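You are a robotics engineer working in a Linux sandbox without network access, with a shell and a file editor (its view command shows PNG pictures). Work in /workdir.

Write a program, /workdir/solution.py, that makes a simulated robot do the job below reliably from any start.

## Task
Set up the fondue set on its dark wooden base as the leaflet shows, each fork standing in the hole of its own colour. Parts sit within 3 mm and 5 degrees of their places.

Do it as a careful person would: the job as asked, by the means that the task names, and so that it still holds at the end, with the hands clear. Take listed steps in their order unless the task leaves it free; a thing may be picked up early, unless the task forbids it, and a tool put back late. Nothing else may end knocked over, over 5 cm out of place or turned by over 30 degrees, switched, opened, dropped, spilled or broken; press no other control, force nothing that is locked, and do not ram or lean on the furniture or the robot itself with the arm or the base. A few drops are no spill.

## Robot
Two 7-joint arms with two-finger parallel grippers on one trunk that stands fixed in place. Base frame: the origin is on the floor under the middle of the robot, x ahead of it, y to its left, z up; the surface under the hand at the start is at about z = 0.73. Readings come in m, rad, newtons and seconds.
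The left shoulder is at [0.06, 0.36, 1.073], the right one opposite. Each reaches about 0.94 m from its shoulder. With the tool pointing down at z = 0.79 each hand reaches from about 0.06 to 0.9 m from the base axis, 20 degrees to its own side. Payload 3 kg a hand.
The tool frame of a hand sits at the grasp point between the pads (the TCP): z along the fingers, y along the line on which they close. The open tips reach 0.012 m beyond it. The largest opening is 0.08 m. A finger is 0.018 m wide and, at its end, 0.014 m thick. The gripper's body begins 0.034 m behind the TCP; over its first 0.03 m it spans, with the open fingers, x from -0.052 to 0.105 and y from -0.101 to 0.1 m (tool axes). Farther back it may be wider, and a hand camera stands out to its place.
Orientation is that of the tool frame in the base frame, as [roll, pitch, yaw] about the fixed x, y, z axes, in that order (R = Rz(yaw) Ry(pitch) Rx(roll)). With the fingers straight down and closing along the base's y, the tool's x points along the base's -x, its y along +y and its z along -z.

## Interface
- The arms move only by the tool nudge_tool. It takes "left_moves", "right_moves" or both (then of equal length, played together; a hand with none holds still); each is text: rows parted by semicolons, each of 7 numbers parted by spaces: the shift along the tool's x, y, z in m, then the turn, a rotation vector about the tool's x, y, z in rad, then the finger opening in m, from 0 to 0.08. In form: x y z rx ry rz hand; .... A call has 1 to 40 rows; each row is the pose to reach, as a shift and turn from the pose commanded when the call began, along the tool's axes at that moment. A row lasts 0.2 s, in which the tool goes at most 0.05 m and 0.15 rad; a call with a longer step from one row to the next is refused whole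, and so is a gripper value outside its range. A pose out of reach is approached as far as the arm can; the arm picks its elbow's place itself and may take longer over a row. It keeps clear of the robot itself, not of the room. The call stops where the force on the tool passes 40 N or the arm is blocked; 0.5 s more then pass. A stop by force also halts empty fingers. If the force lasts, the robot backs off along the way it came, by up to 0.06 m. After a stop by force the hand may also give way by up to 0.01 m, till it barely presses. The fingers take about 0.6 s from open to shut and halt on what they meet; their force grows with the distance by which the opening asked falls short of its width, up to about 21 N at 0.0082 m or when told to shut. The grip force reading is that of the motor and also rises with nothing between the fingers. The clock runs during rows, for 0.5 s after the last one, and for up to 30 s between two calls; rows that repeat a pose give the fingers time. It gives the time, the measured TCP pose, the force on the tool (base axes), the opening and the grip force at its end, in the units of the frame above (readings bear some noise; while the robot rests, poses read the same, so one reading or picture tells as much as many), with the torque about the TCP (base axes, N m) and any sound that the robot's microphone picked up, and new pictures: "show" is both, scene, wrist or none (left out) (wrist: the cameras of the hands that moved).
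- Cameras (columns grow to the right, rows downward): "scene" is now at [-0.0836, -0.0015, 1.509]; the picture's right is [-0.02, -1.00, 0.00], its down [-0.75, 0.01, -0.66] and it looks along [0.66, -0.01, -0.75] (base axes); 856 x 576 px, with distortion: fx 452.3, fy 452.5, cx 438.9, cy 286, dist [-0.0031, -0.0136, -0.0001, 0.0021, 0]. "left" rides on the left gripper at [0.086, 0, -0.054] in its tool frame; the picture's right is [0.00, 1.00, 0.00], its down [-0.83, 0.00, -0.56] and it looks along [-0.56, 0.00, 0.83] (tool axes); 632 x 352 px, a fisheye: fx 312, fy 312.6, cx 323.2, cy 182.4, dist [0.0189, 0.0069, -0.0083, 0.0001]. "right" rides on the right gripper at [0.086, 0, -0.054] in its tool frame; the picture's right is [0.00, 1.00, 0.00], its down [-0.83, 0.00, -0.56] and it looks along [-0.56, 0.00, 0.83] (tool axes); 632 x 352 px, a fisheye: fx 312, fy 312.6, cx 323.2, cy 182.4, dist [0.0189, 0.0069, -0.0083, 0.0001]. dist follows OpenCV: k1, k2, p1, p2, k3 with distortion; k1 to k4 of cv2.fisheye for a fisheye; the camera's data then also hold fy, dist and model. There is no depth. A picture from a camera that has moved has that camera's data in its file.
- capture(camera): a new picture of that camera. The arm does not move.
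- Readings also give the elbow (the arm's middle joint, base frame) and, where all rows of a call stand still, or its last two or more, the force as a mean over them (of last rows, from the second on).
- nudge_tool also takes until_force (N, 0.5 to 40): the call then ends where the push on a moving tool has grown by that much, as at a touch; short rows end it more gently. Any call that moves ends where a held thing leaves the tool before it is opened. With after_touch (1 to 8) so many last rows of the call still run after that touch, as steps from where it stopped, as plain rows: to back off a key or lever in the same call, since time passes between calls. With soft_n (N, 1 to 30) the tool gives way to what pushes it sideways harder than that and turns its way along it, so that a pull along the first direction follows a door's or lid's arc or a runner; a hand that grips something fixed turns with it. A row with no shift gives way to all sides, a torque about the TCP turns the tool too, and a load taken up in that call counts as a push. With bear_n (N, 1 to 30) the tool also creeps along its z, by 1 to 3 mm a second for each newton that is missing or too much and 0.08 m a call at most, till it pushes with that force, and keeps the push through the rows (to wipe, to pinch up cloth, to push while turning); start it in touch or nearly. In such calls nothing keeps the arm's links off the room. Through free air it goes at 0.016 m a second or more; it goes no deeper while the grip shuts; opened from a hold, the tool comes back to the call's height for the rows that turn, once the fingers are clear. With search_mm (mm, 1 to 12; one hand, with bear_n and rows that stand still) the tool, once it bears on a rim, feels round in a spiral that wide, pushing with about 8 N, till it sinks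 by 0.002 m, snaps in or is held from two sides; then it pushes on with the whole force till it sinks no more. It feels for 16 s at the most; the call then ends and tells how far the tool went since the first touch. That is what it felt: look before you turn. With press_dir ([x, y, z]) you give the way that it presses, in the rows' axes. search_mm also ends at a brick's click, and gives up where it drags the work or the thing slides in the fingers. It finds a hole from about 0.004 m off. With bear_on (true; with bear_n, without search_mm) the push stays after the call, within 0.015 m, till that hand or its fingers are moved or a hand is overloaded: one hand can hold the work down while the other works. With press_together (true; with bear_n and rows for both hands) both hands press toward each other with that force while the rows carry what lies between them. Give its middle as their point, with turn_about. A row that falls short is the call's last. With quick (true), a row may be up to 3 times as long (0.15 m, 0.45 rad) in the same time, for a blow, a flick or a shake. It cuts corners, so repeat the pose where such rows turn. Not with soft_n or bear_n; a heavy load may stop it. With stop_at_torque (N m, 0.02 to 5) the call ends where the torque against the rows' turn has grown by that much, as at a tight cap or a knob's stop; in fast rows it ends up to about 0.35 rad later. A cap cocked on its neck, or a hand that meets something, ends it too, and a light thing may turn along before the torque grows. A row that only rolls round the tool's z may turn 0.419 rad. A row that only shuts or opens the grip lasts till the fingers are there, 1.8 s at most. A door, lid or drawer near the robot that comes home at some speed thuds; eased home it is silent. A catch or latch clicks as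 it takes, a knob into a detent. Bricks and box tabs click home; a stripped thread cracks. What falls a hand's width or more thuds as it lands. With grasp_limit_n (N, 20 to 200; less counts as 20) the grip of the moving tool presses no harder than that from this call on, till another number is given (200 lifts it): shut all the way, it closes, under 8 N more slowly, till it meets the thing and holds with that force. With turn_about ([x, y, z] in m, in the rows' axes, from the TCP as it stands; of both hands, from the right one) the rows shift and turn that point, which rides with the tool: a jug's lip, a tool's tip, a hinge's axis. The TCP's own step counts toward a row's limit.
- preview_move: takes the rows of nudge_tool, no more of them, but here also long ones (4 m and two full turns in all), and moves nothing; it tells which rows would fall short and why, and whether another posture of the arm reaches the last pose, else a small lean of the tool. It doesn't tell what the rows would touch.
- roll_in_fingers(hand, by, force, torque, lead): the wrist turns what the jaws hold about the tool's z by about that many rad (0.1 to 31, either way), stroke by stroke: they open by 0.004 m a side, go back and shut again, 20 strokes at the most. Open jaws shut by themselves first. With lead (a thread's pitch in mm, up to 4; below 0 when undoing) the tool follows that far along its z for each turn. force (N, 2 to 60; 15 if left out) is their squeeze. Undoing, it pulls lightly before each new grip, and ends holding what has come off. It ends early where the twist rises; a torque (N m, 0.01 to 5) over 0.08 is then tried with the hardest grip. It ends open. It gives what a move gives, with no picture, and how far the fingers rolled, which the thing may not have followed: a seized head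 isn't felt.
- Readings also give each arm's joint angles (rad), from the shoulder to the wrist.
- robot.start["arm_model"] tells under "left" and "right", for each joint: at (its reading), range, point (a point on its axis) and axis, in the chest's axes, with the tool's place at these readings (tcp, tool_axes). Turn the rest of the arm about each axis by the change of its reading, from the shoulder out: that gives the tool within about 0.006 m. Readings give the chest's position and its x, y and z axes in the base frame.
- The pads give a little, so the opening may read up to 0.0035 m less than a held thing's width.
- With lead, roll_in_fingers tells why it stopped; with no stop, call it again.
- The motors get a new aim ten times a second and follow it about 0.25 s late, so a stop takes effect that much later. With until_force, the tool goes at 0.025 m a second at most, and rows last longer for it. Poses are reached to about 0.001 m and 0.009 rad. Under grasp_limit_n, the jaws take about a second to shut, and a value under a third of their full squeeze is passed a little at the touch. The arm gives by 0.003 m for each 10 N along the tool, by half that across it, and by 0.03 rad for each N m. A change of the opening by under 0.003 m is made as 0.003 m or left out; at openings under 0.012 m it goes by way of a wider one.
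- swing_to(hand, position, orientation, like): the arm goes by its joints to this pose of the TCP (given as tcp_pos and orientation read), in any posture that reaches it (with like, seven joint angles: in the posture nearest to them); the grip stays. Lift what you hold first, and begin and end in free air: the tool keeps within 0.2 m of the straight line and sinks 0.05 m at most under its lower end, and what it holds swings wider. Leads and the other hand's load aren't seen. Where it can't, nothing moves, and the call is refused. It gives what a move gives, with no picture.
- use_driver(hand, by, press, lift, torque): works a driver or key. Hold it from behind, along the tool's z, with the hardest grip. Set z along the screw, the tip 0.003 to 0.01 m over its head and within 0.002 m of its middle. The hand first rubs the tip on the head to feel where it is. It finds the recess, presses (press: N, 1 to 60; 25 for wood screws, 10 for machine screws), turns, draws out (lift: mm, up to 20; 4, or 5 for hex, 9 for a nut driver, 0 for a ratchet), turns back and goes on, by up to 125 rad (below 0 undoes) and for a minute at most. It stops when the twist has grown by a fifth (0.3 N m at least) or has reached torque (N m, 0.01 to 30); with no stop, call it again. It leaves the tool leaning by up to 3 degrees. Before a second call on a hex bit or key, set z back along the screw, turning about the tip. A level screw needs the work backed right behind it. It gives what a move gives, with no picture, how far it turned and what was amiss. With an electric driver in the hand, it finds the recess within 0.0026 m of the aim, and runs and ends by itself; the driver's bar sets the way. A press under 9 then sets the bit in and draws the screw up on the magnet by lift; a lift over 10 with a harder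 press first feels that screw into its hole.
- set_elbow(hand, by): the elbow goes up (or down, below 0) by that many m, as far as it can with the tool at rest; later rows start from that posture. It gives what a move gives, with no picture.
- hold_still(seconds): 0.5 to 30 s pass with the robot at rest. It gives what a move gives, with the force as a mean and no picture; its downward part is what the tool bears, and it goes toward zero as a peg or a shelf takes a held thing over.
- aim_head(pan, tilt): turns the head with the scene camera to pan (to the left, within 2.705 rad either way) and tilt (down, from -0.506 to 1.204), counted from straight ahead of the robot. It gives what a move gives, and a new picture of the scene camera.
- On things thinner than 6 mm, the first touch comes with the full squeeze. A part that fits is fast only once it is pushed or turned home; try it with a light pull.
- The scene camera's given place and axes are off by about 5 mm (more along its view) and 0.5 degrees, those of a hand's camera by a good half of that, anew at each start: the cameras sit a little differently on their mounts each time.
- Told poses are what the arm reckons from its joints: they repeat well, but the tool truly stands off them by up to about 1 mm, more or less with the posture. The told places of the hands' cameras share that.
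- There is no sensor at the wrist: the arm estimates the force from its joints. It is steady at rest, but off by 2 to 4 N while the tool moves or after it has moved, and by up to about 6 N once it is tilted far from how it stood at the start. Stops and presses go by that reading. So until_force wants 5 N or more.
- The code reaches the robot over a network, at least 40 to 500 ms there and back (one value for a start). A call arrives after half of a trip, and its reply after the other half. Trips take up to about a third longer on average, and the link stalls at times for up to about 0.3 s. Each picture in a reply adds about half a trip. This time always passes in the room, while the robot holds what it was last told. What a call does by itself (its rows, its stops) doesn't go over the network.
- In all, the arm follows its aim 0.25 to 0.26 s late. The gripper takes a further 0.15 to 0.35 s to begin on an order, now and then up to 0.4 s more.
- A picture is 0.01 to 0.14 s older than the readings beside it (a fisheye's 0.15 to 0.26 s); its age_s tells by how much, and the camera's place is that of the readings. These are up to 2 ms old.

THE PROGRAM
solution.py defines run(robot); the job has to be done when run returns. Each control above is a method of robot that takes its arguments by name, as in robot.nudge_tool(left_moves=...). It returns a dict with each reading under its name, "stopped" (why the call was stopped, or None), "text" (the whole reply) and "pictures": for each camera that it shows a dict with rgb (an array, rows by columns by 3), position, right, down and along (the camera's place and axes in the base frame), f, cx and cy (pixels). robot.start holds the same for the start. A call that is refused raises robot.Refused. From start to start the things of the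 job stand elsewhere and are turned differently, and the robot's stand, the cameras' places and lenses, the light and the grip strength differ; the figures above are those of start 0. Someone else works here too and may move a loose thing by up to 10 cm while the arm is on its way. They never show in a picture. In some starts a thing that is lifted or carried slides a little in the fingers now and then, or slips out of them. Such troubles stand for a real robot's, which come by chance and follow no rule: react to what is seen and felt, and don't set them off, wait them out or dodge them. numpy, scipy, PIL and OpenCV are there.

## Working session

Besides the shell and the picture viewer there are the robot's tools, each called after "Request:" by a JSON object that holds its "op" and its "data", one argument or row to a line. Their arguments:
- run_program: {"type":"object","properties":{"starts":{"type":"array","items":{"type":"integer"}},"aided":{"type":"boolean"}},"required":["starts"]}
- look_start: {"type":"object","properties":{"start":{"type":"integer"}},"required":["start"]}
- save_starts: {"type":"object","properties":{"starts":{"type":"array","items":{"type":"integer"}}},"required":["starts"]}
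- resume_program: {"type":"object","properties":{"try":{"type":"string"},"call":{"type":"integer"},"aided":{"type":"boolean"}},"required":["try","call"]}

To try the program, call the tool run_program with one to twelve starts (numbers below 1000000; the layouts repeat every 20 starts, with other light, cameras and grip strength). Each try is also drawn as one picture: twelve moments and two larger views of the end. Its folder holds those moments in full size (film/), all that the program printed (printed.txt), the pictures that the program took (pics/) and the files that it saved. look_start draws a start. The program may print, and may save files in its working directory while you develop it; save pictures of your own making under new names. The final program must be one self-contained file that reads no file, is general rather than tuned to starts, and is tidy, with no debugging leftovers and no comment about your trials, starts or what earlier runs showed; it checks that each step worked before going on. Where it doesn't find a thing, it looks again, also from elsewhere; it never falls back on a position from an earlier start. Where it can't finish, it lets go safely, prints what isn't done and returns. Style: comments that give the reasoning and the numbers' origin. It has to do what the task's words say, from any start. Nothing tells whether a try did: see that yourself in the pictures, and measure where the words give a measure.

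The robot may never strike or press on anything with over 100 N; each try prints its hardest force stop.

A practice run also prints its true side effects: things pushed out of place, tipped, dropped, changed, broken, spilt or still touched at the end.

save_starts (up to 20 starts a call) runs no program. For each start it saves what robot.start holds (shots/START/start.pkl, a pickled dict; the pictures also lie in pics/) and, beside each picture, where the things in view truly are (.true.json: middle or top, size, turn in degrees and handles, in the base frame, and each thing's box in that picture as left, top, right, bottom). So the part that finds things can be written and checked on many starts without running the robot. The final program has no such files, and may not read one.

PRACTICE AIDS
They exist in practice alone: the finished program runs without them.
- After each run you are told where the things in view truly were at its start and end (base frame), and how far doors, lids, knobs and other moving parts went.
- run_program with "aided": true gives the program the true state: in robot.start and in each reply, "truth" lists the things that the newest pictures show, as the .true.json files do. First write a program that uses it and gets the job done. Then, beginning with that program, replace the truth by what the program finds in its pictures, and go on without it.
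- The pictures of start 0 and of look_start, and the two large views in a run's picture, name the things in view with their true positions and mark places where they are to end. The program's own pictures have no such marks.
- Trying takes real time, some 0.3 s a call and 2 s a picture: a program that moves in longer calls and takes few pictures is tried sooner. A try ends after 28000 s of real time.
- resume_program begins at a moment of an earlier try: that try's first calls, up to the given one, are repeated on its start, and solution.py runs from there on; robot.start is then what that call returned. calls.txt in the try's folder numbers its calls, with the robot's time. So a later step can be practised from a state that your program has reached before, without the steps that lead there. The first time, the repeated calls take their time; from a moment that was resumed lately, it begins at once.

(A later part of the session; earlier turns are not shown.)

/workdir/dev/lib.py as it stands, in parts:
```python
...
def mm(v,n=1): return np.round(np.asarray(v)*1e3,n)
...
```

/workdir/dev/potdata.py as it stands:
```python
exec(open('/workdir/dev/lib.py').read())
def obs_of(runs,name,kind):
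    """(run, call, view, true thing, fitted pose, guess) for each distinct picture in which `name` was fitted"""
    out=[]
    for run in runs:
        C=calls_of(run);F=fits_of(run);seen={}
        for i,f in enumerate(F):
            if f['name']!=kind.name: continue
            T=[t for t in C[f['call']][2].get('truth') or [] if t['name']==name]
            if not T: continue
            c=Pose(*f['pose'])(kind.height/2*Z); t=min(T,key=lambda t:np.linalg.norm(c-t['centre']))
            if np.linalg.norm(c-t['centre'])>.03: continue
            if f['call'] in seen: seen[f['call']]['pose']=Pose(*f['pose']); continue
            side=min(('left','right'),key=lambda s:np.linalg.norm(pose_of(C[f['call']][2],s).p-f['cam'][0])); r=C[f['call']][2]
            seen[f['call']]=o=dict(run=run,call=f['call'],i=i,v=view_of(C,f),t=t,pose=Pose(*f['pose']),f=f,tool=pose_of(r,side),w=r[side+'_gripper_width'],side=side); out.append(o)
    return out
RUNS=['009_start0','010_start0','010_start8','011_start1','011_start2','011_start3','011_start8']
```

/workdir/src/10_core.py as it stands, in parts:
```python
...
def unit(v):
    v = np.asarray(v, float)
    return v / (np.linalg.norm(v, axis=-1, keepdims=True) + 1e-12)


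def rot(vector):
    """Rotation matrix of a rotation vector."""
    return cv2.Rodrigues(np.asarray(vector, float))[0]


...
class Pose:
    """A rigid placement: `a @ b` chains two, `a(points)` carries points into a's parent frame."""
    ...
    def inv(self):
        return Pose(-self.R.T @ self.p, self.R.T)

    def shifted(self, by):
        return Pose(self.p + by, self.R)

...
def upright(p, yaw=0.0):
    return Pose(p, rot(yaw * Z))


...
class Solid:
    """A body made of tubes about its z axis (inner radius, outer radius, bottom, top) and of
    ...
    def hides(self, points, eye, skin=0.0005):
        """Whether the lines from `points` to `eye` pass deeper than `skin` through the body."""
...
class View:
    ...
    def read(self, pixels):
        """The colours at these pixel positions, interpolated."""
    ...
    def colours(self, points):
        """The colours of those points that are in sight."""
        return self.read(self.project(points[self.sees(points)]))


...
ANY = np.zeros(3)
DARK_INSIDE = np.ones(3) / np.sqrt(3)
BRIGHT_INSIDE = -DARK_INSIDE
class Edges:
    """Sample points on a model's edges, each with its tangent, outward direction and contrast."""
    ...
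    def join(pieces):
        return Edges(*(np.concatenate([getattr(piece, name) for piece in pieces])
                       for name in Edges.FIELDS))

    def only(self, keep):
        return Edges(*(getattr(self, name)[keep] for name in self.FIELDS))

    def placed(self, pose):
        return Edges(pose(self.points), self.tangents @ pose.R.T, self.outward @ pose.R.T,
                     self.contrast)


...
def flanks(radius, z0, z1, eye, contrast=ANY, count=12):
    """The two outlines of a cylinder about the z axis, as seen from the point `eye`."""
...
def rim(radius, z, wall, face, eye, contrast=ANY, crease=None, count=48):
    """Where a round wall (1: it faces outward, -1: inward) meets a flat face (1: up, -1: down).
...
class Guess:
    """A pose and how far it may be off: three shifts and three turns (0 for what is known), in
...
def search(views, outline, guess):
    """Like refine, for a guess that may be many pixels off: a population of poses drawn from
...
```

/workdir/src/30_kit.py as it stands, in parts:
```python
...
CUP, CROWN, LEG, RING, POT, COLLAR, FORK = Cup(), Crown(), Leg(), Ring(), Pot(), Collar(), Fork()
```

View /tmp/a.png

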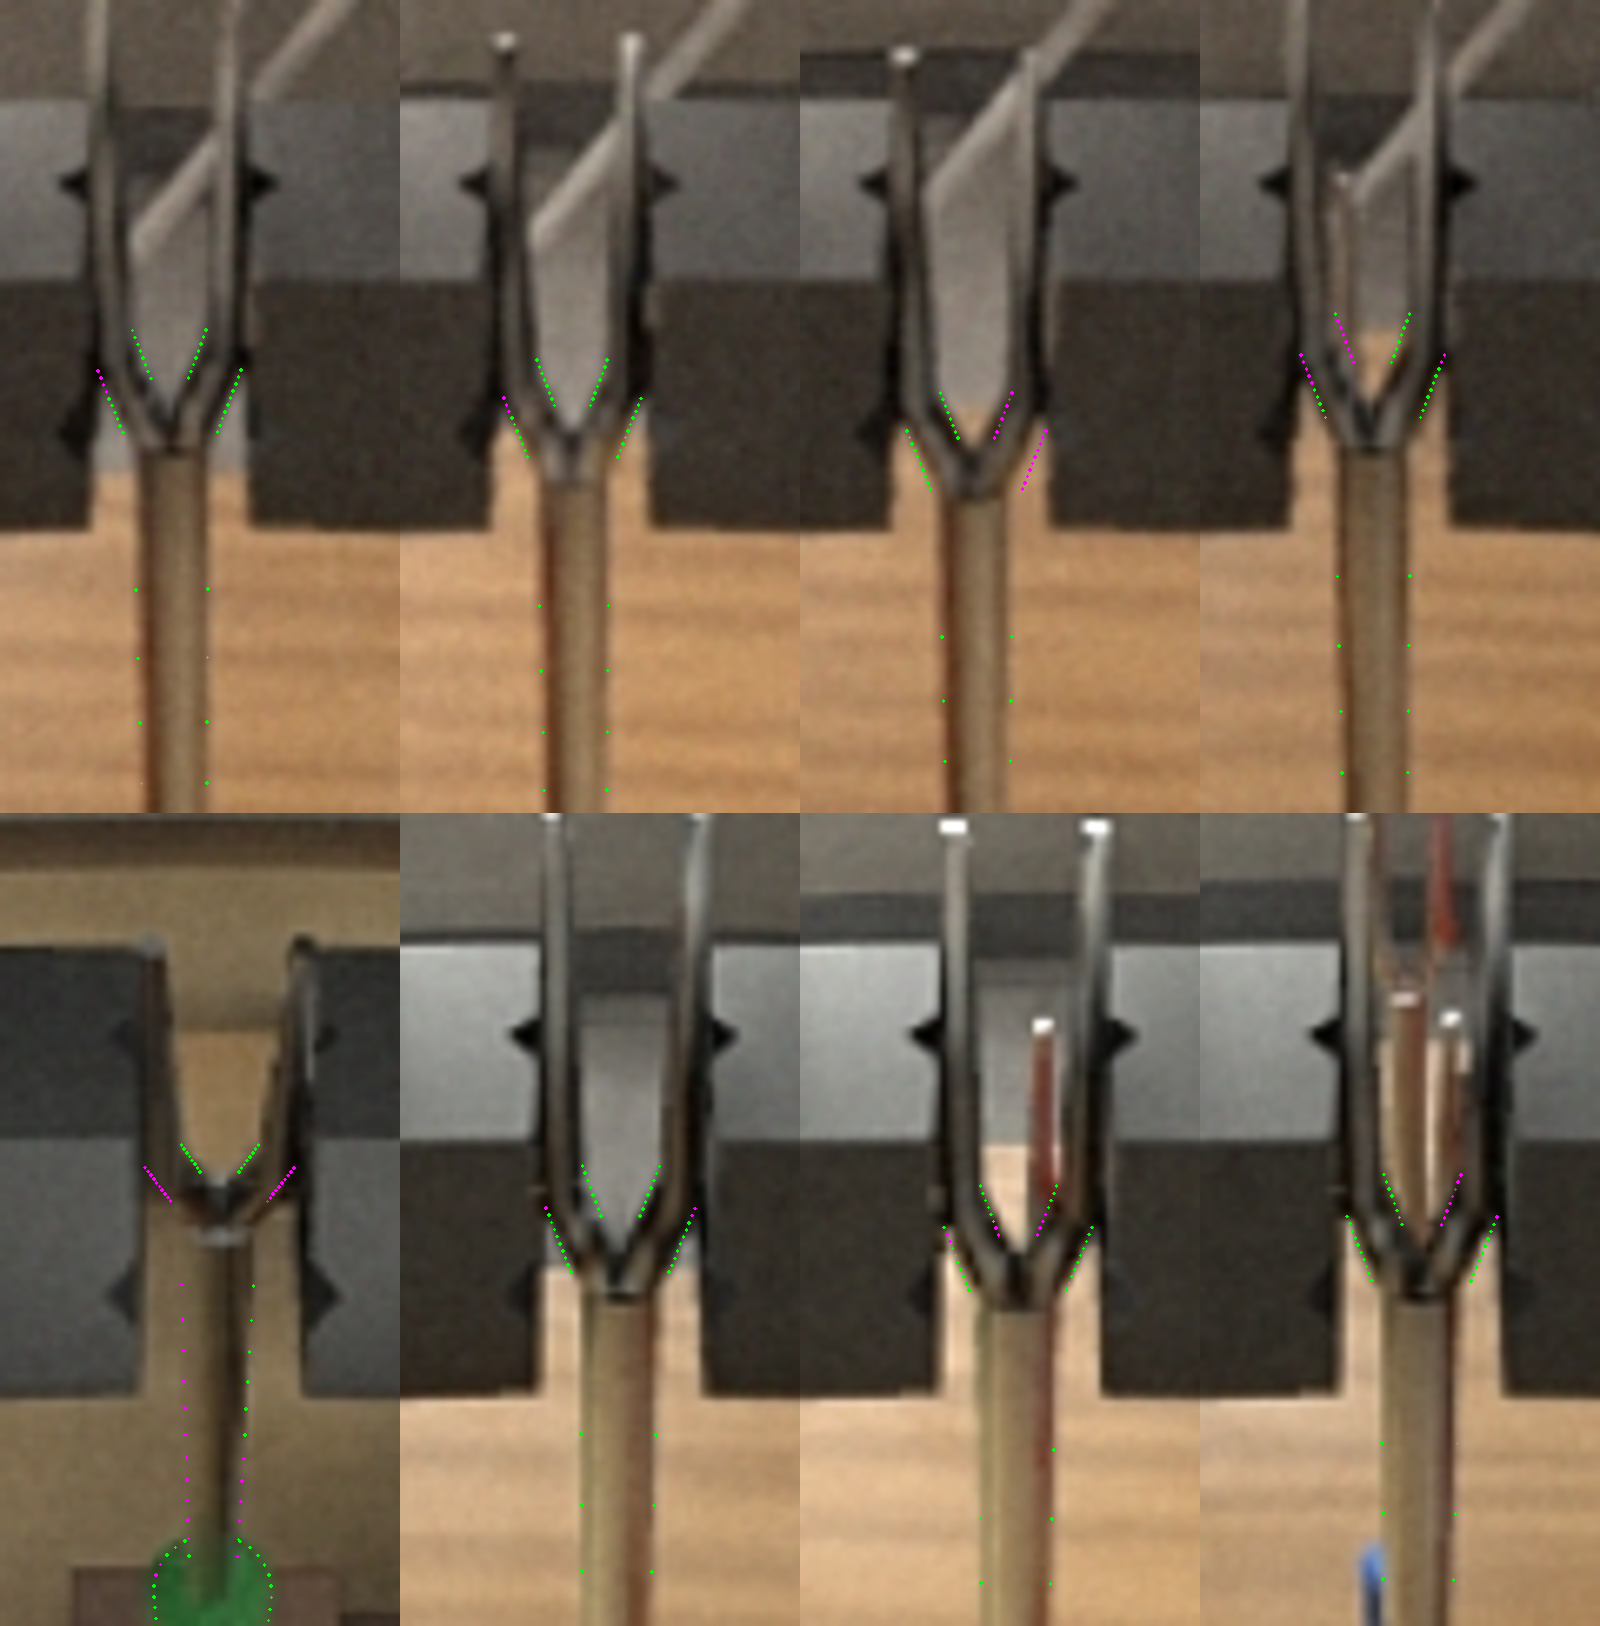

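```bash
cd /workdir && cat > /tmp/t.py <<'E'
exec(open('/workdir/dev/potdata.py').read())
O=[o for o in obs_of(['010_start0','011_start1','011_start3'],'fondue fork',FORK) if o['w']<.012]
W=[Pose((0,0,.165),rot(s*.29*Y)) for s in (1,-1)]
S=Solid([(0,.0052,0,.088),(0,.002,.088,.165)])
def variant(d,dend,hc,n=8):
    def outline(eye):
        e=Edges.join([flanks(.0052,.003,.085,eye,d,16),rim(.0051,0,1,-1,eye,dend,count=32),rim(.0052,.0882,1,1,eye,d,count=32),flanks(.002,.1,.16,eye,ANY,10)]+[flanks(.0012,.005,.0095,p.inv()(eye),hc,n).placed(p) for p in W])
        return e.only(~S.hides(e.points,eye))
    return outline
R={}
for o in O[::3]+O[-5:-1]:
    v=o['v']; tool=o['tool']
    nominal=upright(tool.p-.177*Z,np.pi/2)
    c=np.median(v.colours(o['pose'](FORK.patch_points)),0) if o['t']['tilt']<3 else np.array([70,150,90.]); d=-unit(c-c.mean())
    s=''
    for nm,outl in (('any',variant(ANY,ANY,ANY)),('paint',variant(d,d,ANY)),('paintdark',variant(d,d,DARK_INSIDE)),('anydark',variant(ANY,BRIGHT_INSIDE,DARK_INSIDE))):
        fs=[search([v],outl,Guess(nominal.shifted(-d*Z),(0.002,0.001,0.003,0.025,0.08,0.03),tool)) for d in (0,.007,.014,.021)]
        er=[np.linalg.norm(f.pose(.097*Z)-o['t']['centre']) for f in fs]
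        k=int(np.argmax([f.merit for f in fs])); f=fs[k]
        good=max([f.support for f,e in zip(fs,er) if e<.0025] or [0]); bad=max([f.support for f,e in zip(fs,er) if e>.0025] or [0])
        s+=' | %.2f/%.2f %s'%(good,bad,mm(f.pose(.097*Z)-o['t']['centre'])); R.setdefault(nm,[]).append((good,bad,er[k]))
    print(o['run'],o['call'],'tilt',o['t']['tilt'],s)
for k,r in R.items(): r=np.array(r); print(k,'good %.2f margin %.2f wrong %d'%(np.median(r[:,0]),np.median(r[:,0]-r[:,1]),(r[:,2]>.0025).sum()))
E
time python /tmp/t.py
```

```text
010_start0 120 tilt 0  | 0.88/0.78 [ 0.5 -0.4 -0.2] | 0.78/0.61 [ 0.5 -0.5 -0.2] | 0.78/0.42 [ 0.5 -0.5 -0.2] | 0.86/0.65 [ 1.6 -0.3 -1.8]
010_start0 123 tilt 1  | 0.89/0.82 [ 0.4 -0.7 -0.9] | 0.76/0.59 [ 0.4 -0.8 -0.7] | 0.74/0.74 [ 0.5 -0.8 -0.8] | 0.87/0.88 [ 0.4 -0.7 -0.9]
010_start0 134 tilt 1  | 0.95/0.92 [-1.5 -0.4  0.8] | 0.79/0.79 [-2.6 -0.4  2.3] | 0.77/0.78 [-2.6 -0.4  2.3] | 0.90/0.89 [-1.5 -0.4  0.8]
010_start0 137 tilt 1  | 0.94/0.93 [-1.1 -0.7  0.7] | 0.78/0.79 [-2.3 -0.7  2.4] | 0.79/0.79 [-2.3 -0.7  2.4] | 0.91/0.90 [-2.2 -0.7  2.2]
010_start0 141 tilt 1  | 0.91/0.95 [-2.2 -0.4  2.3] | 0.81/0.82 [-2.3 -0.4  2.4] | 0.81/0.81 [-2.3 -0.4  2.4] | 0.90/0.92 [-2.2 -0.4  2.3]
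010_start0 144 tilt 1  | 0.93/0.92 [-0.8 -0.5  0.9] | 0.80/0.81 [-1.8 -0.5  2.4] | 0.81/0.81 [-1.9 -0.5  2.4] | 0.91/0.91 [-0.8 -0.5  0.8]
010_start0 148 tilt 2  | 0.90/0.87 [-1.9 -1.   0.7] | 0.83/0.82 [-0.4 -1.   0.6] | 0.81/0.80 [-0.4 -1.   0.6] | 0.91/0.91 [-1.6 -0.9  2. ]
010_start0 151 tilt 1  | 0.92/0.92 [-1.9 -0.2  1.9] | 0.80/0.81 [-2.  -0.2  2.1] | 0.79/0.79 [-0.8 -0.2  0.6] | 0.89/0.90 [-1.9 -0.2  2. ]
010_start0 162 tilt 0  | 0.95/0.85 [-0.2 -0.9  0.4] | 0.83/0.52 [-1.1 -1.   2. ] | 0.81/0.50 [-1.1 -1.   2. ] | 0.94/0.92 [-0.2 -0.9  0.4]
010_start0 165 tilt 1  | 0.93/0.81 [ 0.1 -0.4  0. ] | 0.80/0.56 [-0.9 -0.5  1.6] | 0.79/0.50 [ 0.2 -0.5  0.1] | 0.92/0.74 [ 0.1 -0.5  0. ]
010_start0 169 tilt 2  | 0.95/0.93 [-0.5 -0.5  0.3] | 0.80/0.68 [ 0.5 -0.5  0.4] | 0.78/0.66 [ 0.5 -0.5  0.4] | 0.92/0.71 [ 0.8 -0.4 -1.1]
010_start0 172 tilt 1  | 0.95/0.81 [-0.  -0.8  0. ] | 0.81/0.52 [-1.2 -0.9  1.7] | 0.79/0.48 [-1.2 -0.9  1.7] | 0.92/0.73 [-1.3 -0.9  1.7]
010_start0 176 tilt 1  | 0.93/0.93 [-1.  -0.3  0.3] | 0.79/0.67 [-0.1 -0.3  0.4] | 0.79/0.50 [-1.2 -0.3  1.9] | 0.87/0.69 [-0.1 -0.2  0.2]
010_start0 179 tilt 1  | 0.90/0.92 [-1.2 -0.3 -0.1] | 0.79/0.66 [-0.  -0.2 -0. ] | 0.79/0.45 [-1.2 -0.3  1.5] | 0.90/0.67 [-1.1 -0.2  1.4]
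010_start0 192 tilt 0  | 0.77/0.56 [-1.1 -1.   0.5] | 0.76/0.49 [ 0.3 -1.   0. ] | 0.74/0.74 [ 1.5 -0.9 -1.5] | 0.85/0.83 [ 0.1 -0.9  0.1]
010_start0 195 tilt 0  | 0.84/0.71 [-0.  -1.1 -0.2] | 0.76/0.57 [-0.  -1.1 -0.3] | 0.73/0.74 [-0.  -1.1 -0.4] | 0.81/0.80 [ 0.  -1.1 -0.5]
010_start0 209 tilt 0  | 0.75/0.67 [-0.9  0.1 -0.6] | 0.69/0.62 [-1.   0.1 -0.6] | 0.71/0.60 [-1.   0.1 -0.6] | 0.77/0.63 [-0.9  0.1 -0.5]
010_start0 212 tilt 0  | 0.68/0.71 [-2.1 -0.1 -5.6] | 0.70/0.66 [-0.6 -0.1 -0.7] | 0.70/0.64 [-0.5 -0.1 -0.7] | 0.76/0.66 [-0.7 -0.2 -0.8]
010_start0 227 tilt 1  | 0.92/0.62 [0.5 0.1 0.4] | 0.82/0.54 [0.4 0.2 0.7] | 0.83/0.81 [0.4 0.2 0.7] | 0.92/0.91 [0.5 0.1 0.4]
010_start0 230 tilt 1  | 0.77/0.64 [-0.2  0.5  0.1] | 0.81/0.53 [1.1 0.5 0.3] | 0.82/0.45 [1.1 0.5 0.3] | 0.88/0.88 [1.1 0.4 0.2]
010_start0 241 tilt 0  | 0.82/0.59 [0.7 0.1 1.4] | 0.81/0.54 [0.5 0.2 1.6] | 0.81/0.40 [0.5 0.2 1.7] | 0.82/0.82 [0.7 0.1 1.4]
010_start0 244 tilt 0  | 0.85/0.68 [-0.  -0.4  1.2] | 0.83/0.61 [-0.4 -0.3  1.5] | 0.82/0.48 [-0.3 -0.3  1.5] | 0.84/0.57 [-0.  -0.4  1.2]
010_start0 255 tilt 0  | 0.84/0.65 [-0.6 -0.3  0.7] | 0.60/0.41 [ 0.7 -0.3  0.7] | 0.60/0.37 [ 0.7 -0.3  0.7] | 0.84/0.56 [ 0.5 -0.2  0.7]
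010_start0 258 tilt 0  | 0.78/0.63 [-0.1  0.1 -0. ] | 0.52/0.44 [ 1.1  0.2 -0.1] | 0.53/0.50 [ 1.1  0.2 -0. ] | 0.81/0.79 [1.  0.1 0. ]
010_start0 262 tilt 1  | 0.84/0.66 [-1.9 -0.1  0.5] | 0.68/0.42 [ 0.8 -0.1  0.3] | 0.67/0.34 [ 0.8 -0.1  0.3] | 0.84/0.62 [ 0.8 -0.2  0.4]
010_start0 265 tilt 1  | 0.80/0.63 [-1.7 -0.7  0.6] | 0.67/0.44 [ 0.7 -0.8  0.5] | 0.67/0.34 [ 0.7 -0.8  0.5] | 0.88/0.60 [ 0.6 -0.8  0.6]
010_start0 269 tilt 0  | 0.78/0.64 [-0.4 -0.3 -0.9] | 0.55/0.41 [ 0.9 -0.5  0.1] | 0.54/0.53 [ 0.9 -0.5  0.1] | 0.82/0.77 [ 0.8 -0.4  0.1]
010_start0 272 tilt 1  | 0.00/0.78 [-3.1  0.2  4.9] | 0.62/0.51 [ 1.  -0.   0.9] | 0.65/0.37 [ 1.1 -0.   0.8] | 0.82/0.80 [ 1.1 -0.1  0.8]
011_start1 171 tilt 0  | 0.91/0.81 [ 0.3 -0.6 -1.6] | 0.72/0.46 [ 0.5 -0.7 -1.6] | 0.72/0.73 [ 0.5 -0.7 -1.4] | 0.89/0.90 [ 0.2 -0.6 -1.6]
011_start1 182 tilt 0  | 0.85/0.63 [ 0.2 -0.3 -0.4] | 0.76/0.52 [ 0.1 -0.3 -0.3] | 0.75/0.45 [ 0.1 -0.3 -0.3] | 0.82/0.59 [ 0.2 -0.2 -0.5]
011_start3 154 tilt 0  | 0.89/0.79 [-0.2  0.5 -1.1] | 0.80/0.62 [-0.4  0.5 -0.7] | 0.78/0.70 [-0.3  0.5 -1.1] | 0.86/0.81 [-0.3  0.5 -1.1]
011_start3 165 tilt 1  | 0.89/0.76 [-0.4  0.3 -0.1] | 0.77/0.64 [-0.5  0.4  0. ] | 0.75/0.46 [-0.5  0.3  0. ] | 0.85/0.76 [-0.4  0.3 -0.1]
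011_start3 176 tilt 8  | 0.00/0.67 [-0.9  0.3 -2.5] | 0.65/0.67 [-1.7  0.8  2.3] | 0.64/0.65 [-1.7  0.8  2.4] | 0.57/0.60 [28.6 -3.4  5.7]
011_start3 180 tilt 24  | 0.00/0.57 [51.8  1.5 -5.2] | 0.00/0.46 [10.4  1.2 -4.4] | 0.00/0.45 [10.4  1.3 -4.4] | 0.00/0.58 [ 54.4  -0.2 -14.1]
011_start3 167 tilt 0  | 0.87/0.78 [-0.9 -0.1 -0.1] | 0.72/0.52 [-0.9 -0.  -0.1] | 0.72/0.44 [-0.9 -0.  -0.1] | 0.85/0.64 [-0.9 -0.1 -0.1]
011_start3 176 tilt 8  | 0.00/0.67 [-0.9  0.3 -2.5] | 0.65/0.67 [-1.7  0.8  2.3] | 0.64/0.65 [-1.7  0.8  2.4] | 0.57/0.60 [28.6 -3.4  5.7]
011_start3 177 tilt 12  | 0.00/0.76 [-0.1  0.6 -2.9] | 0.73/0.75 [-0.3  0.3 -2.5] | 0.57/0.59 [-0.2 -0.6  9.8] | 0.00/0.60 [23.6 -1.4 -7.1]
011_start3 178 tilt 9  | 0.63/0.64 [-1.9  0.8  1.8] | 0.73/0.64 [-1.3 -0.2 -1.2] | 0.00/0.59 [-1.9 -0.6  3.2] | 0.00/0.56 [-3.7 -0.4  3.7]
any good 0.86 margin 0.09 wrong 9
paint good 0.77 margin 0.14 wrong 9
paintdark good 0.75 margin 0.07 wrong 9
anydark good 0.86 margin 0.02 wrong 9
real	1m21.975s
user	1m20.343s
sys	0m0.896s
```

```bash
cd /workdir && wc -l src/* dev/*.py && cat src/10_core.py
```

```text
   445 src/10_core.py
   266 src/20_space.py
   272 src/30_kit.py
   188 src/40_table.py
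   153 src/50_moves.py
   293 src/60_job.py
   105 dev/aided1.py
    48 dev/cam.py
    33 dev/geo_base.py
    46 dev/geo_fingers.py
    36 dev/geo_parts.py
    19 dev/geo_view.py
    67 dev/harness.py
    74 dev/lib.py
    27 dev/lib0.py
    10 dev/logmont.py
    11 dev/mont.py
    17 dev/potdata.py
    33 dev/shapefit.py
     9 dev/t_dead.py
    10 dev/t_find.py
    15 dev/t_fork.py
    22 dev/t_outl.py
    15 dev/t_parts.py
    31 dev/t_plan.py
    21 dev/t_pot.py
    13 dev/t_wrist.py
     7 dev/v.py
  2286 total
import copy
import itertools

import cv2
import numpy as np
from scipy.optimize import linear_sum_assignment
from scipy.spatial.transform import Rotation

X, Y, Z = np.eye(3)


# ---------------------------------------------------------------------------------------------
# Poses
# ---------------------------------------------------------------------------------------------

def unit(v):
    v = np.asarray(v, float)
    return v / (np.linalg.norm(v, axis=-1, keepdims=True) + 1e-12)


def rot(vector):
    """Rotation matrix of a rotation vector."""
    return cv2.Rodrigues(np.asarray(vector, float))[0]


def rotvec(matrix):
    return Rotation.from_matrix(matrix).as_rotvec()


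def wrap(angle, period=2 * np.pi):
    return (angle + period / 2) % period - period / 2


def heading(angle):
    return np.array([np.cos(angle), np.sin(angle), 0.0])


def swing(a, b):
    """The smallest rotation that takes direction a to direction b."""
    axis = np.cross(a, b)
    return rot(unit(axis) * np.arctan2(np.linalg.norm(axis), np.dot(a, b)))


class Pose:
    """A rigid placement: `a @ b` chains two, `a(points)` carries points into a's parent frame."""

    def __init__(self, p=(0, 0, 0), R=None):
        self.p = np.array(p, float)
        self.R = np.eye(3) if R is None else np.array(R, float)

    def __matmul__(self, other):
        return Pose(self.p + self.R @ other.p, self.R @ other.R)

    def __call__(self, points):
        return np.asarray(points, float) @ self.R.T + self.p

    def inv(self):
        return Pose(-self.R.T @ self.p, self.R.T)

    def shifted(self, by):
        return Pose(self.p + by, self.R)

    def stepped(self, x):
        """Shifted by x[:3] and turned about its own origin by x[3:], both in its own axes."""
        return self @ Pose(x[:3], rot(x[3:6]))

    def toward(self, other, share):
        return Pose(self.p + share * (other.p - self.p),
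                    self.R @ rot(share * rotvec(self.R.T @ other.R)))

    @property
    def axis(self):
        return self.R[:, 2]

    @property
    def tilt(self):
        return np.arccos(np.clip(self.R[2, 2], -1, 1))

    @property
    def yaw(self):
        level = swing(self.axis, Z) @ self.R
        return np.arctan2(level[1, 0], level[0, 0])


def upright(p, yaw=0.0):
    return Pose(p, rot(yaw * Z))


def carried(points, p, R):
    """Points (n, 3) placed at each of many poses (p, R)."""
    turned = np.matmul(points.astype(np.float32), np.swapaxes(R, -1, -2).astype(np.float32))
    return turned + p[..., None, :].astype(np.float32)


def grid(*spans):
    """All points of a grid about zero; each span is (half of its length, step)."""
    ticks = [np.arange(-round(half / step), round(half / step) + 1) * step for half, step in spans]
    return np.stack(np.meshgrid(*ticks, indexing="ij"), -1)


def ring_points(radius, z, count, at=(0, 0)):
    angles = (np.arange(count) + 0.5) * 2 * np.pi / count
    return np.column_stack([at[0] + radius * np.cos(angles), at[1] + radius * np.sin(angles),
                            np.full(count, z)])


class Solid:
    """A body made of tubes about its z axis (inner radius, outer radius, bottom, top) and of
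    boxes (low corner, high corner)."""

    def __init__(self, tubes=(), boxes=()):
        self.tubes = np.array(tubes, float).reshape(-1, 4)
        self.boxes = np.array(boxes, float).reshape(-1, 2, 3)

    def points(self, gap):
        """Points on its faces, at most `gap` apart."""
        def ticks(a, b):
            return np.linspace(a, b, int(np.ceil((b - a) / gap)) + 1)

        found = []
        for inner, outer, z0, z1 in self.tubes:
            levels = [(r, z) for r in ticks(inner, outer) for z in (z0, z1)]
            levels += [(r, z) for r in (inner, outer) if r for z in ticks(z0, z1)[1:-1]]
            found += [ring_points(r, z, int(2 * np.pi * r / gap) + 1) for r, z in levels]
        for box, flat in itertools.product(self.boxes, range(3)):
            spans = [box[:, i] if i == flat else ticks(*box[:, i]) for i in range(3)]
            found.append(np.stack(np.meshgrid(*spans), -1).reshape(-1, 3))
        return np.concatenate(found)

    def hides(self, points, eye, skin=0.0005):
        """Whether the lines from `points` to `eye` pass deeper than `skin` through the body."""
        p = points[:, None]
        d = eye - p + 1e-12
        a, b = (self.boxes[:, 0] + skin - p) / d, (self.boxes[:, 1] - skin - p) / d
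        in_box = np.maximum(np.minimum(a, b).max(-1), 0) < np.minimum(np.maximum(a, b).min(-1), 1)
        inner, outer, z0, z1 = self.tubes.T
        a, b = (z0 + skin - p[..., 2]) / d[..., 2], (z1 - skin - p[..., 2]) / d[..., 2]
        enter, leave = np.maximum(np.minimum(a, b), 0), np.minimum(np.maximum(a, b), 1)
        closest = -np.sum(p[..., :2] * d[..., :2], -1) / np.sum(d[..., :2] ** 2, -1)
        first, last, least = (np.hypot(p[..., 0] + t * d[..., 0], p[..., 1] + t * d[..., 1])
                              for t in (enter, leave, np.clip(closest, enter, leave)))
        in_tube = (enter < leave) & (least < outer - skin) & (np.maximum(first, last) > inner + skin)
        return in_box.any(1) | in_tube.any(1)


# ---------------------------------------------------------------------------------------------
# Pictures, and fitting models to their edges
# ---------------------------------------------------------------------------------------------

class View:
    """A picture with its lens, its camera's pose (axes: right, down, along) and the placed
    solids that may stand in the line of sight."""

    def __init__(self, picture):
        self.rgb = np.asarray(picture["rgb"], np.float32)
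        self.smooth = cv2.GaussianBlur(self.rgb, (0, 0), 0.7)
        self.focal = np.array([picture["f"], picture.get("fy", picture["f"])], float)
        self.centre = np.array([picture["cx"], picture["cy"]], float)
        self.dist = np.array(picture.get("dist", np.zeros(5)), float)
        self.fisheye = picture.get("model") == "fisheye"
        axes = np.column_stack([picture["right"], picture["down"], picture["along"]])
        u, _, vt = np.linalg.svd(axes)
        self.pose = Pose(picture["position"], u @ vt)
        self.arm = None
        self.screens = []

    def behind(self, screens):
        view = copy.copy(self)
        view.screens = self.screens + screens
        return view

    def project(self, points):
        local = (np.asarray(points) - self.pose.p) @ self.pose.R
        x, y, z = local[..., 0], local[..., 1], local[..., 2]
        k = self.dist
        if self.fisheye:
            r = np.hypot(x, y) + 1e-12
            t = np.minimum(np.arctan2(r, z), 1.6)
            t2 = t * t
            s = t * (1 + t2 * (k[0] + t2 * (k[1] + t2 * (k[2] + t2 * k[3])))) / r
            u, v = x * s, y * s
        else:
            z = np.maximum(z, 1e-3)
            x, y = x / z, y / z
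            r2 = np.minimum(x * x + y * y, 2.5)
            s = 1 + r2 * (k[0] + r2 * (k[1] + r2 * k[4]))
            u = x * s + 2 * k[2] * x * y + k[3] * (r2 + 2 * x * x)
            v = y * s + k[2] * (r2 + 2 * y * y) + 2 * k[3] * x * y
        return np.stack([u, v], -1) * self.focal + self.centre

    def read(self, pixels):
        """The colours at these pixel positions, interpolated."""
        flat = np.asarray(pixels, np.float32).reshape(-1, 2)
        padded = np.zeros(((len(flat) // 1024 + 1) * 1024, 2), np.float32)
        padded[:len(flat)] = flat
        out = cv2.remap(self.smooth, padded.reshape(-1, 1024, 2), None, cv2.INTER_LINEAR,
                        borderMode=cv2.BORDER_REPLICATE)
        return out.reshape(-1, 3)[:len(flat)].reshape(np.shape(pixels)[:-1] + (3,))

    def frames(self, pixels):
        """Which pixels lie in the picture; a fisheye's corners are black from 1.1 f on."""
        size = np.array(self.rgb.shape[1::-1])
        inside = np.all((pixels > 3) & (pixels < size - 4), -1)
        if self.fisheye:
            inside &= np.linalg.norm(pixels - self.centre, axis=-1) < 1.1 * self.focal[0]
        return inside

    def sees(self, points):
        seen = self.frames(self.project(points))
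        for pose, solid in self.screens:
            inverse = pose.inv()
            seen[seen] = ~solid.hides(inverse(points[seen]), inverse(self.pose.p))
        return seen

    def colours(self, points):
        """The colours of those points that are in sight."""
        return self.read(self.project(points[self.sees(points)]))


# An edge's contrast is the colour weighting that rises from its inner side to its outer side.
ANY = np.zeros(3)
DARK_INSIDE = np.ones(3) / np.sqrt(3)
BRIGHT_INSIDE = -DARK_INSIDE


class Edges:
    """Sample points on a model's edges, each with its tangent, outward direction and contrast."""

    FIELDS = ("points", "tangents", "outward", "contrast")

    def __init__(self, points, tangents, outward, contrast=ANY):
        self.points = np.asarray(points, float)
        self.tangents, self.outward, self.contrast = (
            np.broadcast_to(a, self.points.shape) for a in (tangents, outward, contrast))

    @staticmethod
    def join(pieces):
        return Edges(*(np.concatenate([getattr(piece, name) for piece in pieces])
                       for name in Edges.FIELDS))

    def only(self, keep):
        return Edges(*(getattr(self, name)[keep] for name in self.FIELDS))

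    def placed(self, pose):
        return Edges(pose(self.points), self.tangents @ pose.R.T, self.outward @ pose.R.T,
                     self.contrast)


def circle(radius, z, contrast=ANY, count=48, at=(0, 0)):
    outward = ring_points(1, 0, count)
    return Edges(ring_points(radius, z, count, at), np.cross(Z, outward), outward, contrast)


def line(a, b, outward, contrast=ANY, count=12):
    a, b = np.array(a, float), np.array(b, float)
    return Edges(np.linspace(a, b, count), unit(b - a), outward, contrast)


def flanks(radius, z0, z1, eye, contrast=ANY, count=12):
    """The two outlines of a cylinder about the z axis, as seen from the point `eye`."""
    bearing = np.arctan2(eye[1], eye[0])
    spread = np.arccos(min(radius / max(np.hypot(eye[0], eye[1]), 1e-6), 1.0))
    sides = [heading(bearing + sign * spread) for sign in (1, -1)]
    return Edges.join([line(radius * s + z0 * Z, radius * s + z1 * Z, s, contrast,
                            count if spread > 0.3 else 0) for s in sides])


def rim(radius, z, wall, face, eye, contrast=ANY, crease=None, count=48):
    """Where a round wall (1: it faces outward, -1: inward) meets a flat face (1: up, -1: down).

    Where just one of the two is seen, the rim stands against the background with `contrast`;
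    where both are, it is a crease, which counts only if its contrast (from face to wall) is given.
    """
    ring = circle(radius, z, count=count)
    sight = eye - ring.points
    wall_seen, face_seen = wall * np.sum(ring.outward * sight, 1) > 0, face * sight[:, 2] > 0
    both = (wall_seen & face_seen)[:, None]
    edges = Edges(ring.points, ring.tangents, wall * ring.outward + np.where(both, -face, face) * Z,
                  np.where(both, ANY if crease is None else crease, contrast))
    return edges.only((wall_seen != face_seen) | (both[:, 0] & (crease is not None)))


def fillet(radius, z, face, rounding, eye, contrast=ANY, count=48):
    """The outline of a rounded edge between an outer wall and a face (1: up, -1: down)."""
    ring = circle(radius - rounding, z - face * rounding, count=count)
    sight = eye - ring.points
    out, up = np.sum(ring.outward * sight, 1), face * sight[:, 2]
    # The angle, from the wall's normal toward the face's, at which the line of sight grazes it.
    graze = np.arccos(np.minimum(rounding / np.hypot(out, up), 1))
    angle = wrap(np.arctan2(up, out) + np.where(out > up, graze, -graze))[:, None]
    normals = np.cos(angle) * ring.outward + np.sin(angle) * face * Z
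    edges = Edges(ring.points + rounding * normals, unit(np.cross(normals, sight)), normals, contrast)
    return edges.only((angle[:, 0] > 0) & (angle[:, 0] < np.pi / 2))


def box_outline(low, high, eye, contrast=ANY, gap=0.004, rounding=0.0):
    """The edges of a box that stand against the background; they may be rounded."""
    low, high, axes = np.add(low, rounding), np.subtract(high, rounding), np.eye(3)
    pieces = []
    for i, j, k in ((0, 1, 2), (1, 2, 0), (2, 0, 1)):
        for sj, sk in itertools.product((-1, 1), repeat=2):
            corner = sj * axes[j] + sk * axes[k]
            middle = (low + high + corner * (high - low)) / 2
            if (sj * (eye - middle)[j] > 0) != (sk * (eye - middle)[k] > 0):
                outward = unit(np.cross(axes[i], eye - middle))
                outward *= np.sign(outward @ corner)
                middle, half = middle + rounding * outward, (high - low)[i] / 2
                pieces.append(line(middle - half * axes[i], middle + half * axes[i], outward,
                                   contrast, int(2 * half / gap) + 1))
    return Edges.join(pieces)


def edges_in_sight(view, outline, pose):
    """The model's edges that the view can see at this pose (in the model's frame), their
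    normals in the picture, and their share of all the edges that face the camera."""
    edges = outline(pose.inv()(view.pose.p))
    seen = view.sees(pose(edges.points))
    edges = edges.only(seen)
    placed = edges.placed(pose)
    pixels = view.project(placed.points)
    along = unit(view.project(placed.points + 1e-4 * placed.tangents) - pixels)
    normals = np.column_stack([along[:, 1], -along[:, 0]])
    out = view.project(placed.points + 1e-4 * placed.outward) - pixels
    normals *= np.where(np.sum(normals * out, 1) < 0, -1, 1)[:, None]
    return edges, normals, seen.sum() / max(len(seen), 1)


def edge_rise(inner, outer, contrast):
    """The step between the colours on an edge's two sides (..., 3), and the same as a share of
    their brightness. That makes an edge in the shade count like one in the light; the 25 grey
    levels added keep the grain of dark areas from counting."""
    step = outer - inner
    rise = np.where(contrast.any(-1), np.einsum("...c,...c", step, contrast),
                    np.sqrt(np.einsum("...c,...c", step, step)))
    return rise, rise / ((outer + inner) @ np.full(3, 1 / 6) + 25)


def score_edges(view, pixels, normals, contrast, gap):
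    """From 0 to 1, how well sets of edge points (..., n, 2) lie within `gap` pixels of edges."""
    _, strength = edge_rise(view.read(pixels - gap * normals), view.read(pixels + gap * normals),
                            contrast)
    found = np.tanh(np.maximum(strength, 0) / 0.4) * view.frames(pixels)
    return found.sum(-1) / max(len(normals), 1)


def match_edges(view, pixels, normals, contrast, reach):
    """Looks for each edge point up to `reach` pixels along its normal. Gives the pixels found
    and a weight from 0 (nothing there) to 1 (a clear edge)."""
    along = np.column_stack([-normals[:, 1], normals[:, 0]])
    steps = np.arange(-np.ceil(reach) - 1.5, np.ceil(reach) + 1.6, 0.5)
    probes = pixels[:, None] + steps[None, :, None] * normals[:, None]
    profile = np.mean([view.read(probes + s * along[:, None]) for s in (-1, 0, 1)], 0)
    rise, strength = edge_rise(profile[:, :-4], profile[:, 4:], contrast[:, None])
    steps, left, mid, right = steps[3:-3], rise[:, :-2], rise[:, 1:-1], rise[:, 2:]
    peaks = np.where((mid >= left) & (mid > right), np.maximum(strength[:, 1:-1], 0), 0)
    best = np.argmax(np.sqrt(peaks) * np.exp(-0.5 * (steps / reach) ** 2), 1)
    rows = np.arange(len(pixels))
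    a, b, c = left[rows, best], mid[rows, best], right[rows, best]
    offset = steps[best] + 0.5 * np.clip(0.5 * (a - c) / (a - 2 * b + c - 1e-9), -0.5, 0.5)
    return pixels + offset[:, None] * normals, np.clip((peaks[rows, best] - 0.04) / 0.12, 0, 1)


class Fit:
    """A fitted pose, the share of its visible edges that were found in place (support), the
    share that was visible, and a merit that also counts against straying from the guess."""

    def __init__(self, pose, support, in_view, oddness):
        self.pose, self.support, self.in_view = pose, support, in_view
        self.merit = support * min(in_view / 0.3, 1) - 0.004 * oddness


class Guess:
    """A pose and how far it may be off: three shifts and three turns (0 for what is known), in
    the axes and about the origin of `frame`, which is the pose itself if left out."""

    def __init__(self, pose, sigma, frame=None):
        self.frame = frame or pose
        self.relative = self.frame.inv() @ pose
        self.sigma = np.asarray(sigma, float)
        self.free = np.flatnonzero(self.sigma)

    def at(self, x):
        return self.frame.stepped(x) @ self.relative

    def oddness(self, x):
        return np.sum((x[..., self.free] / self.sigma[self.free]) ** 2, -1)


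def refine(views, outline, guess, x=None, reaches=(4, 2.5, 2, 1.5)):
    """Moves a model from guess.at(x) until its edges lie on those of the pictures.

    outline(eye) gives the model's edges in its own frame for a camera at `eye` in that frame.
    """
    x = np.zeros(6) if x is None else x.copy()
    free, sigma = guess.free, guess.sigma[guess.free]
    for reach in reaches:
        pose, matches, weights, shares = guess.at(x), [], [], []
        for view in views:
            edges, normals, share = edges_in_sight(view, outline, pose)
            found, weight = match_edges(view, view.project(pose(edges.points)), normals,
                                        edges.contrast, reach)
            matches.append((view, edges.points, found, normals))
            weights.append(weight)
            shares.append(share)

        def misses(x):
            pose = guess.at(x)
            return np.concatenate([np.sum((view.project(pose(points)) - found) * normals, 1)
                                   for view, points, found, normals in matches])

        weight, miss = np.concatenate(weights), misses(x)
        slopes = np.column_stack([(misses(x + 1e-5 * np.eye(6)[i]) - miss) / 1e-5 for i in free])
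        step = np.zeros(len(free))
        for scale in (reach / 2, reach / 3, reach / 4, reach / 4):
            # Neighbouring points share their errors, so each counts as good to one pixel only.
            w = weight / (1 + ((miss + slopes @ step) / scale) ** 2) ** 2
            step = -np.linalg.solve(slopes.T @ (w[:, None] * slopes) + np.diag(sigma ** -2.0),
                                    slopes.T @ (w * miss) + x[free] / sigma ** 2)
        x[free] += step
    support = np.sum(weight * (np.abs(misses(x)) < 1.0)) / max(len(weight), 1)
    return Fit(guess.at(x), support, max(shares), guess.oddness(x))


def search(views, outline, guess):
    """Like refine, for a guess that may be many pixels off: a population of poses drawn from
    it is bred toward the first view's edges, and its best is refined beside the guess itself."""
    view, random, count, kept = views[0], np.random.default_rng(0), 500, 40
    best = np.zeros((1, 6))
    for round_, gap in enumerate((4, 4, 3, 3, 2, 2, 1.5, 1.5)):
        edges, normals, _ = edges_in_sight(view, outline, guess.at(best[0] * (round_ > 3)))
        some = slice(None, None, len(normals) // 100 + 1)
        if round_:
            a, b, c = best[random.integers(len(best), size=(3, count))]
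            x = a + random.random((count, 1)) * (b - c) * 0.7
            x += random.normal(size=x.shape) * guess.sigma * 0.15 * 0.7 ** round_
        else:
            x = random.normal(size=(3 * count, 6)) * guess.sigma
        x = np.concatenate([best, x])
        points = carried(guess.relative(edges.points[some]), x[:, :3],
                         Rotation.from_rotvec(x[:, 3:]).as_matrix())
        scores = score_edges(view, view.project(guess.frame(points)), normals[some],
                             edges.contrast[some], gap) - 0.003 * guess.oddness(x)
        best = x[np.argsort(-scores)[:kept]]
    fits = [refine(views, outline, guess, x) for x in (None, best[0])]
    return max(fits, key=lambda fit: fit.merit)
```

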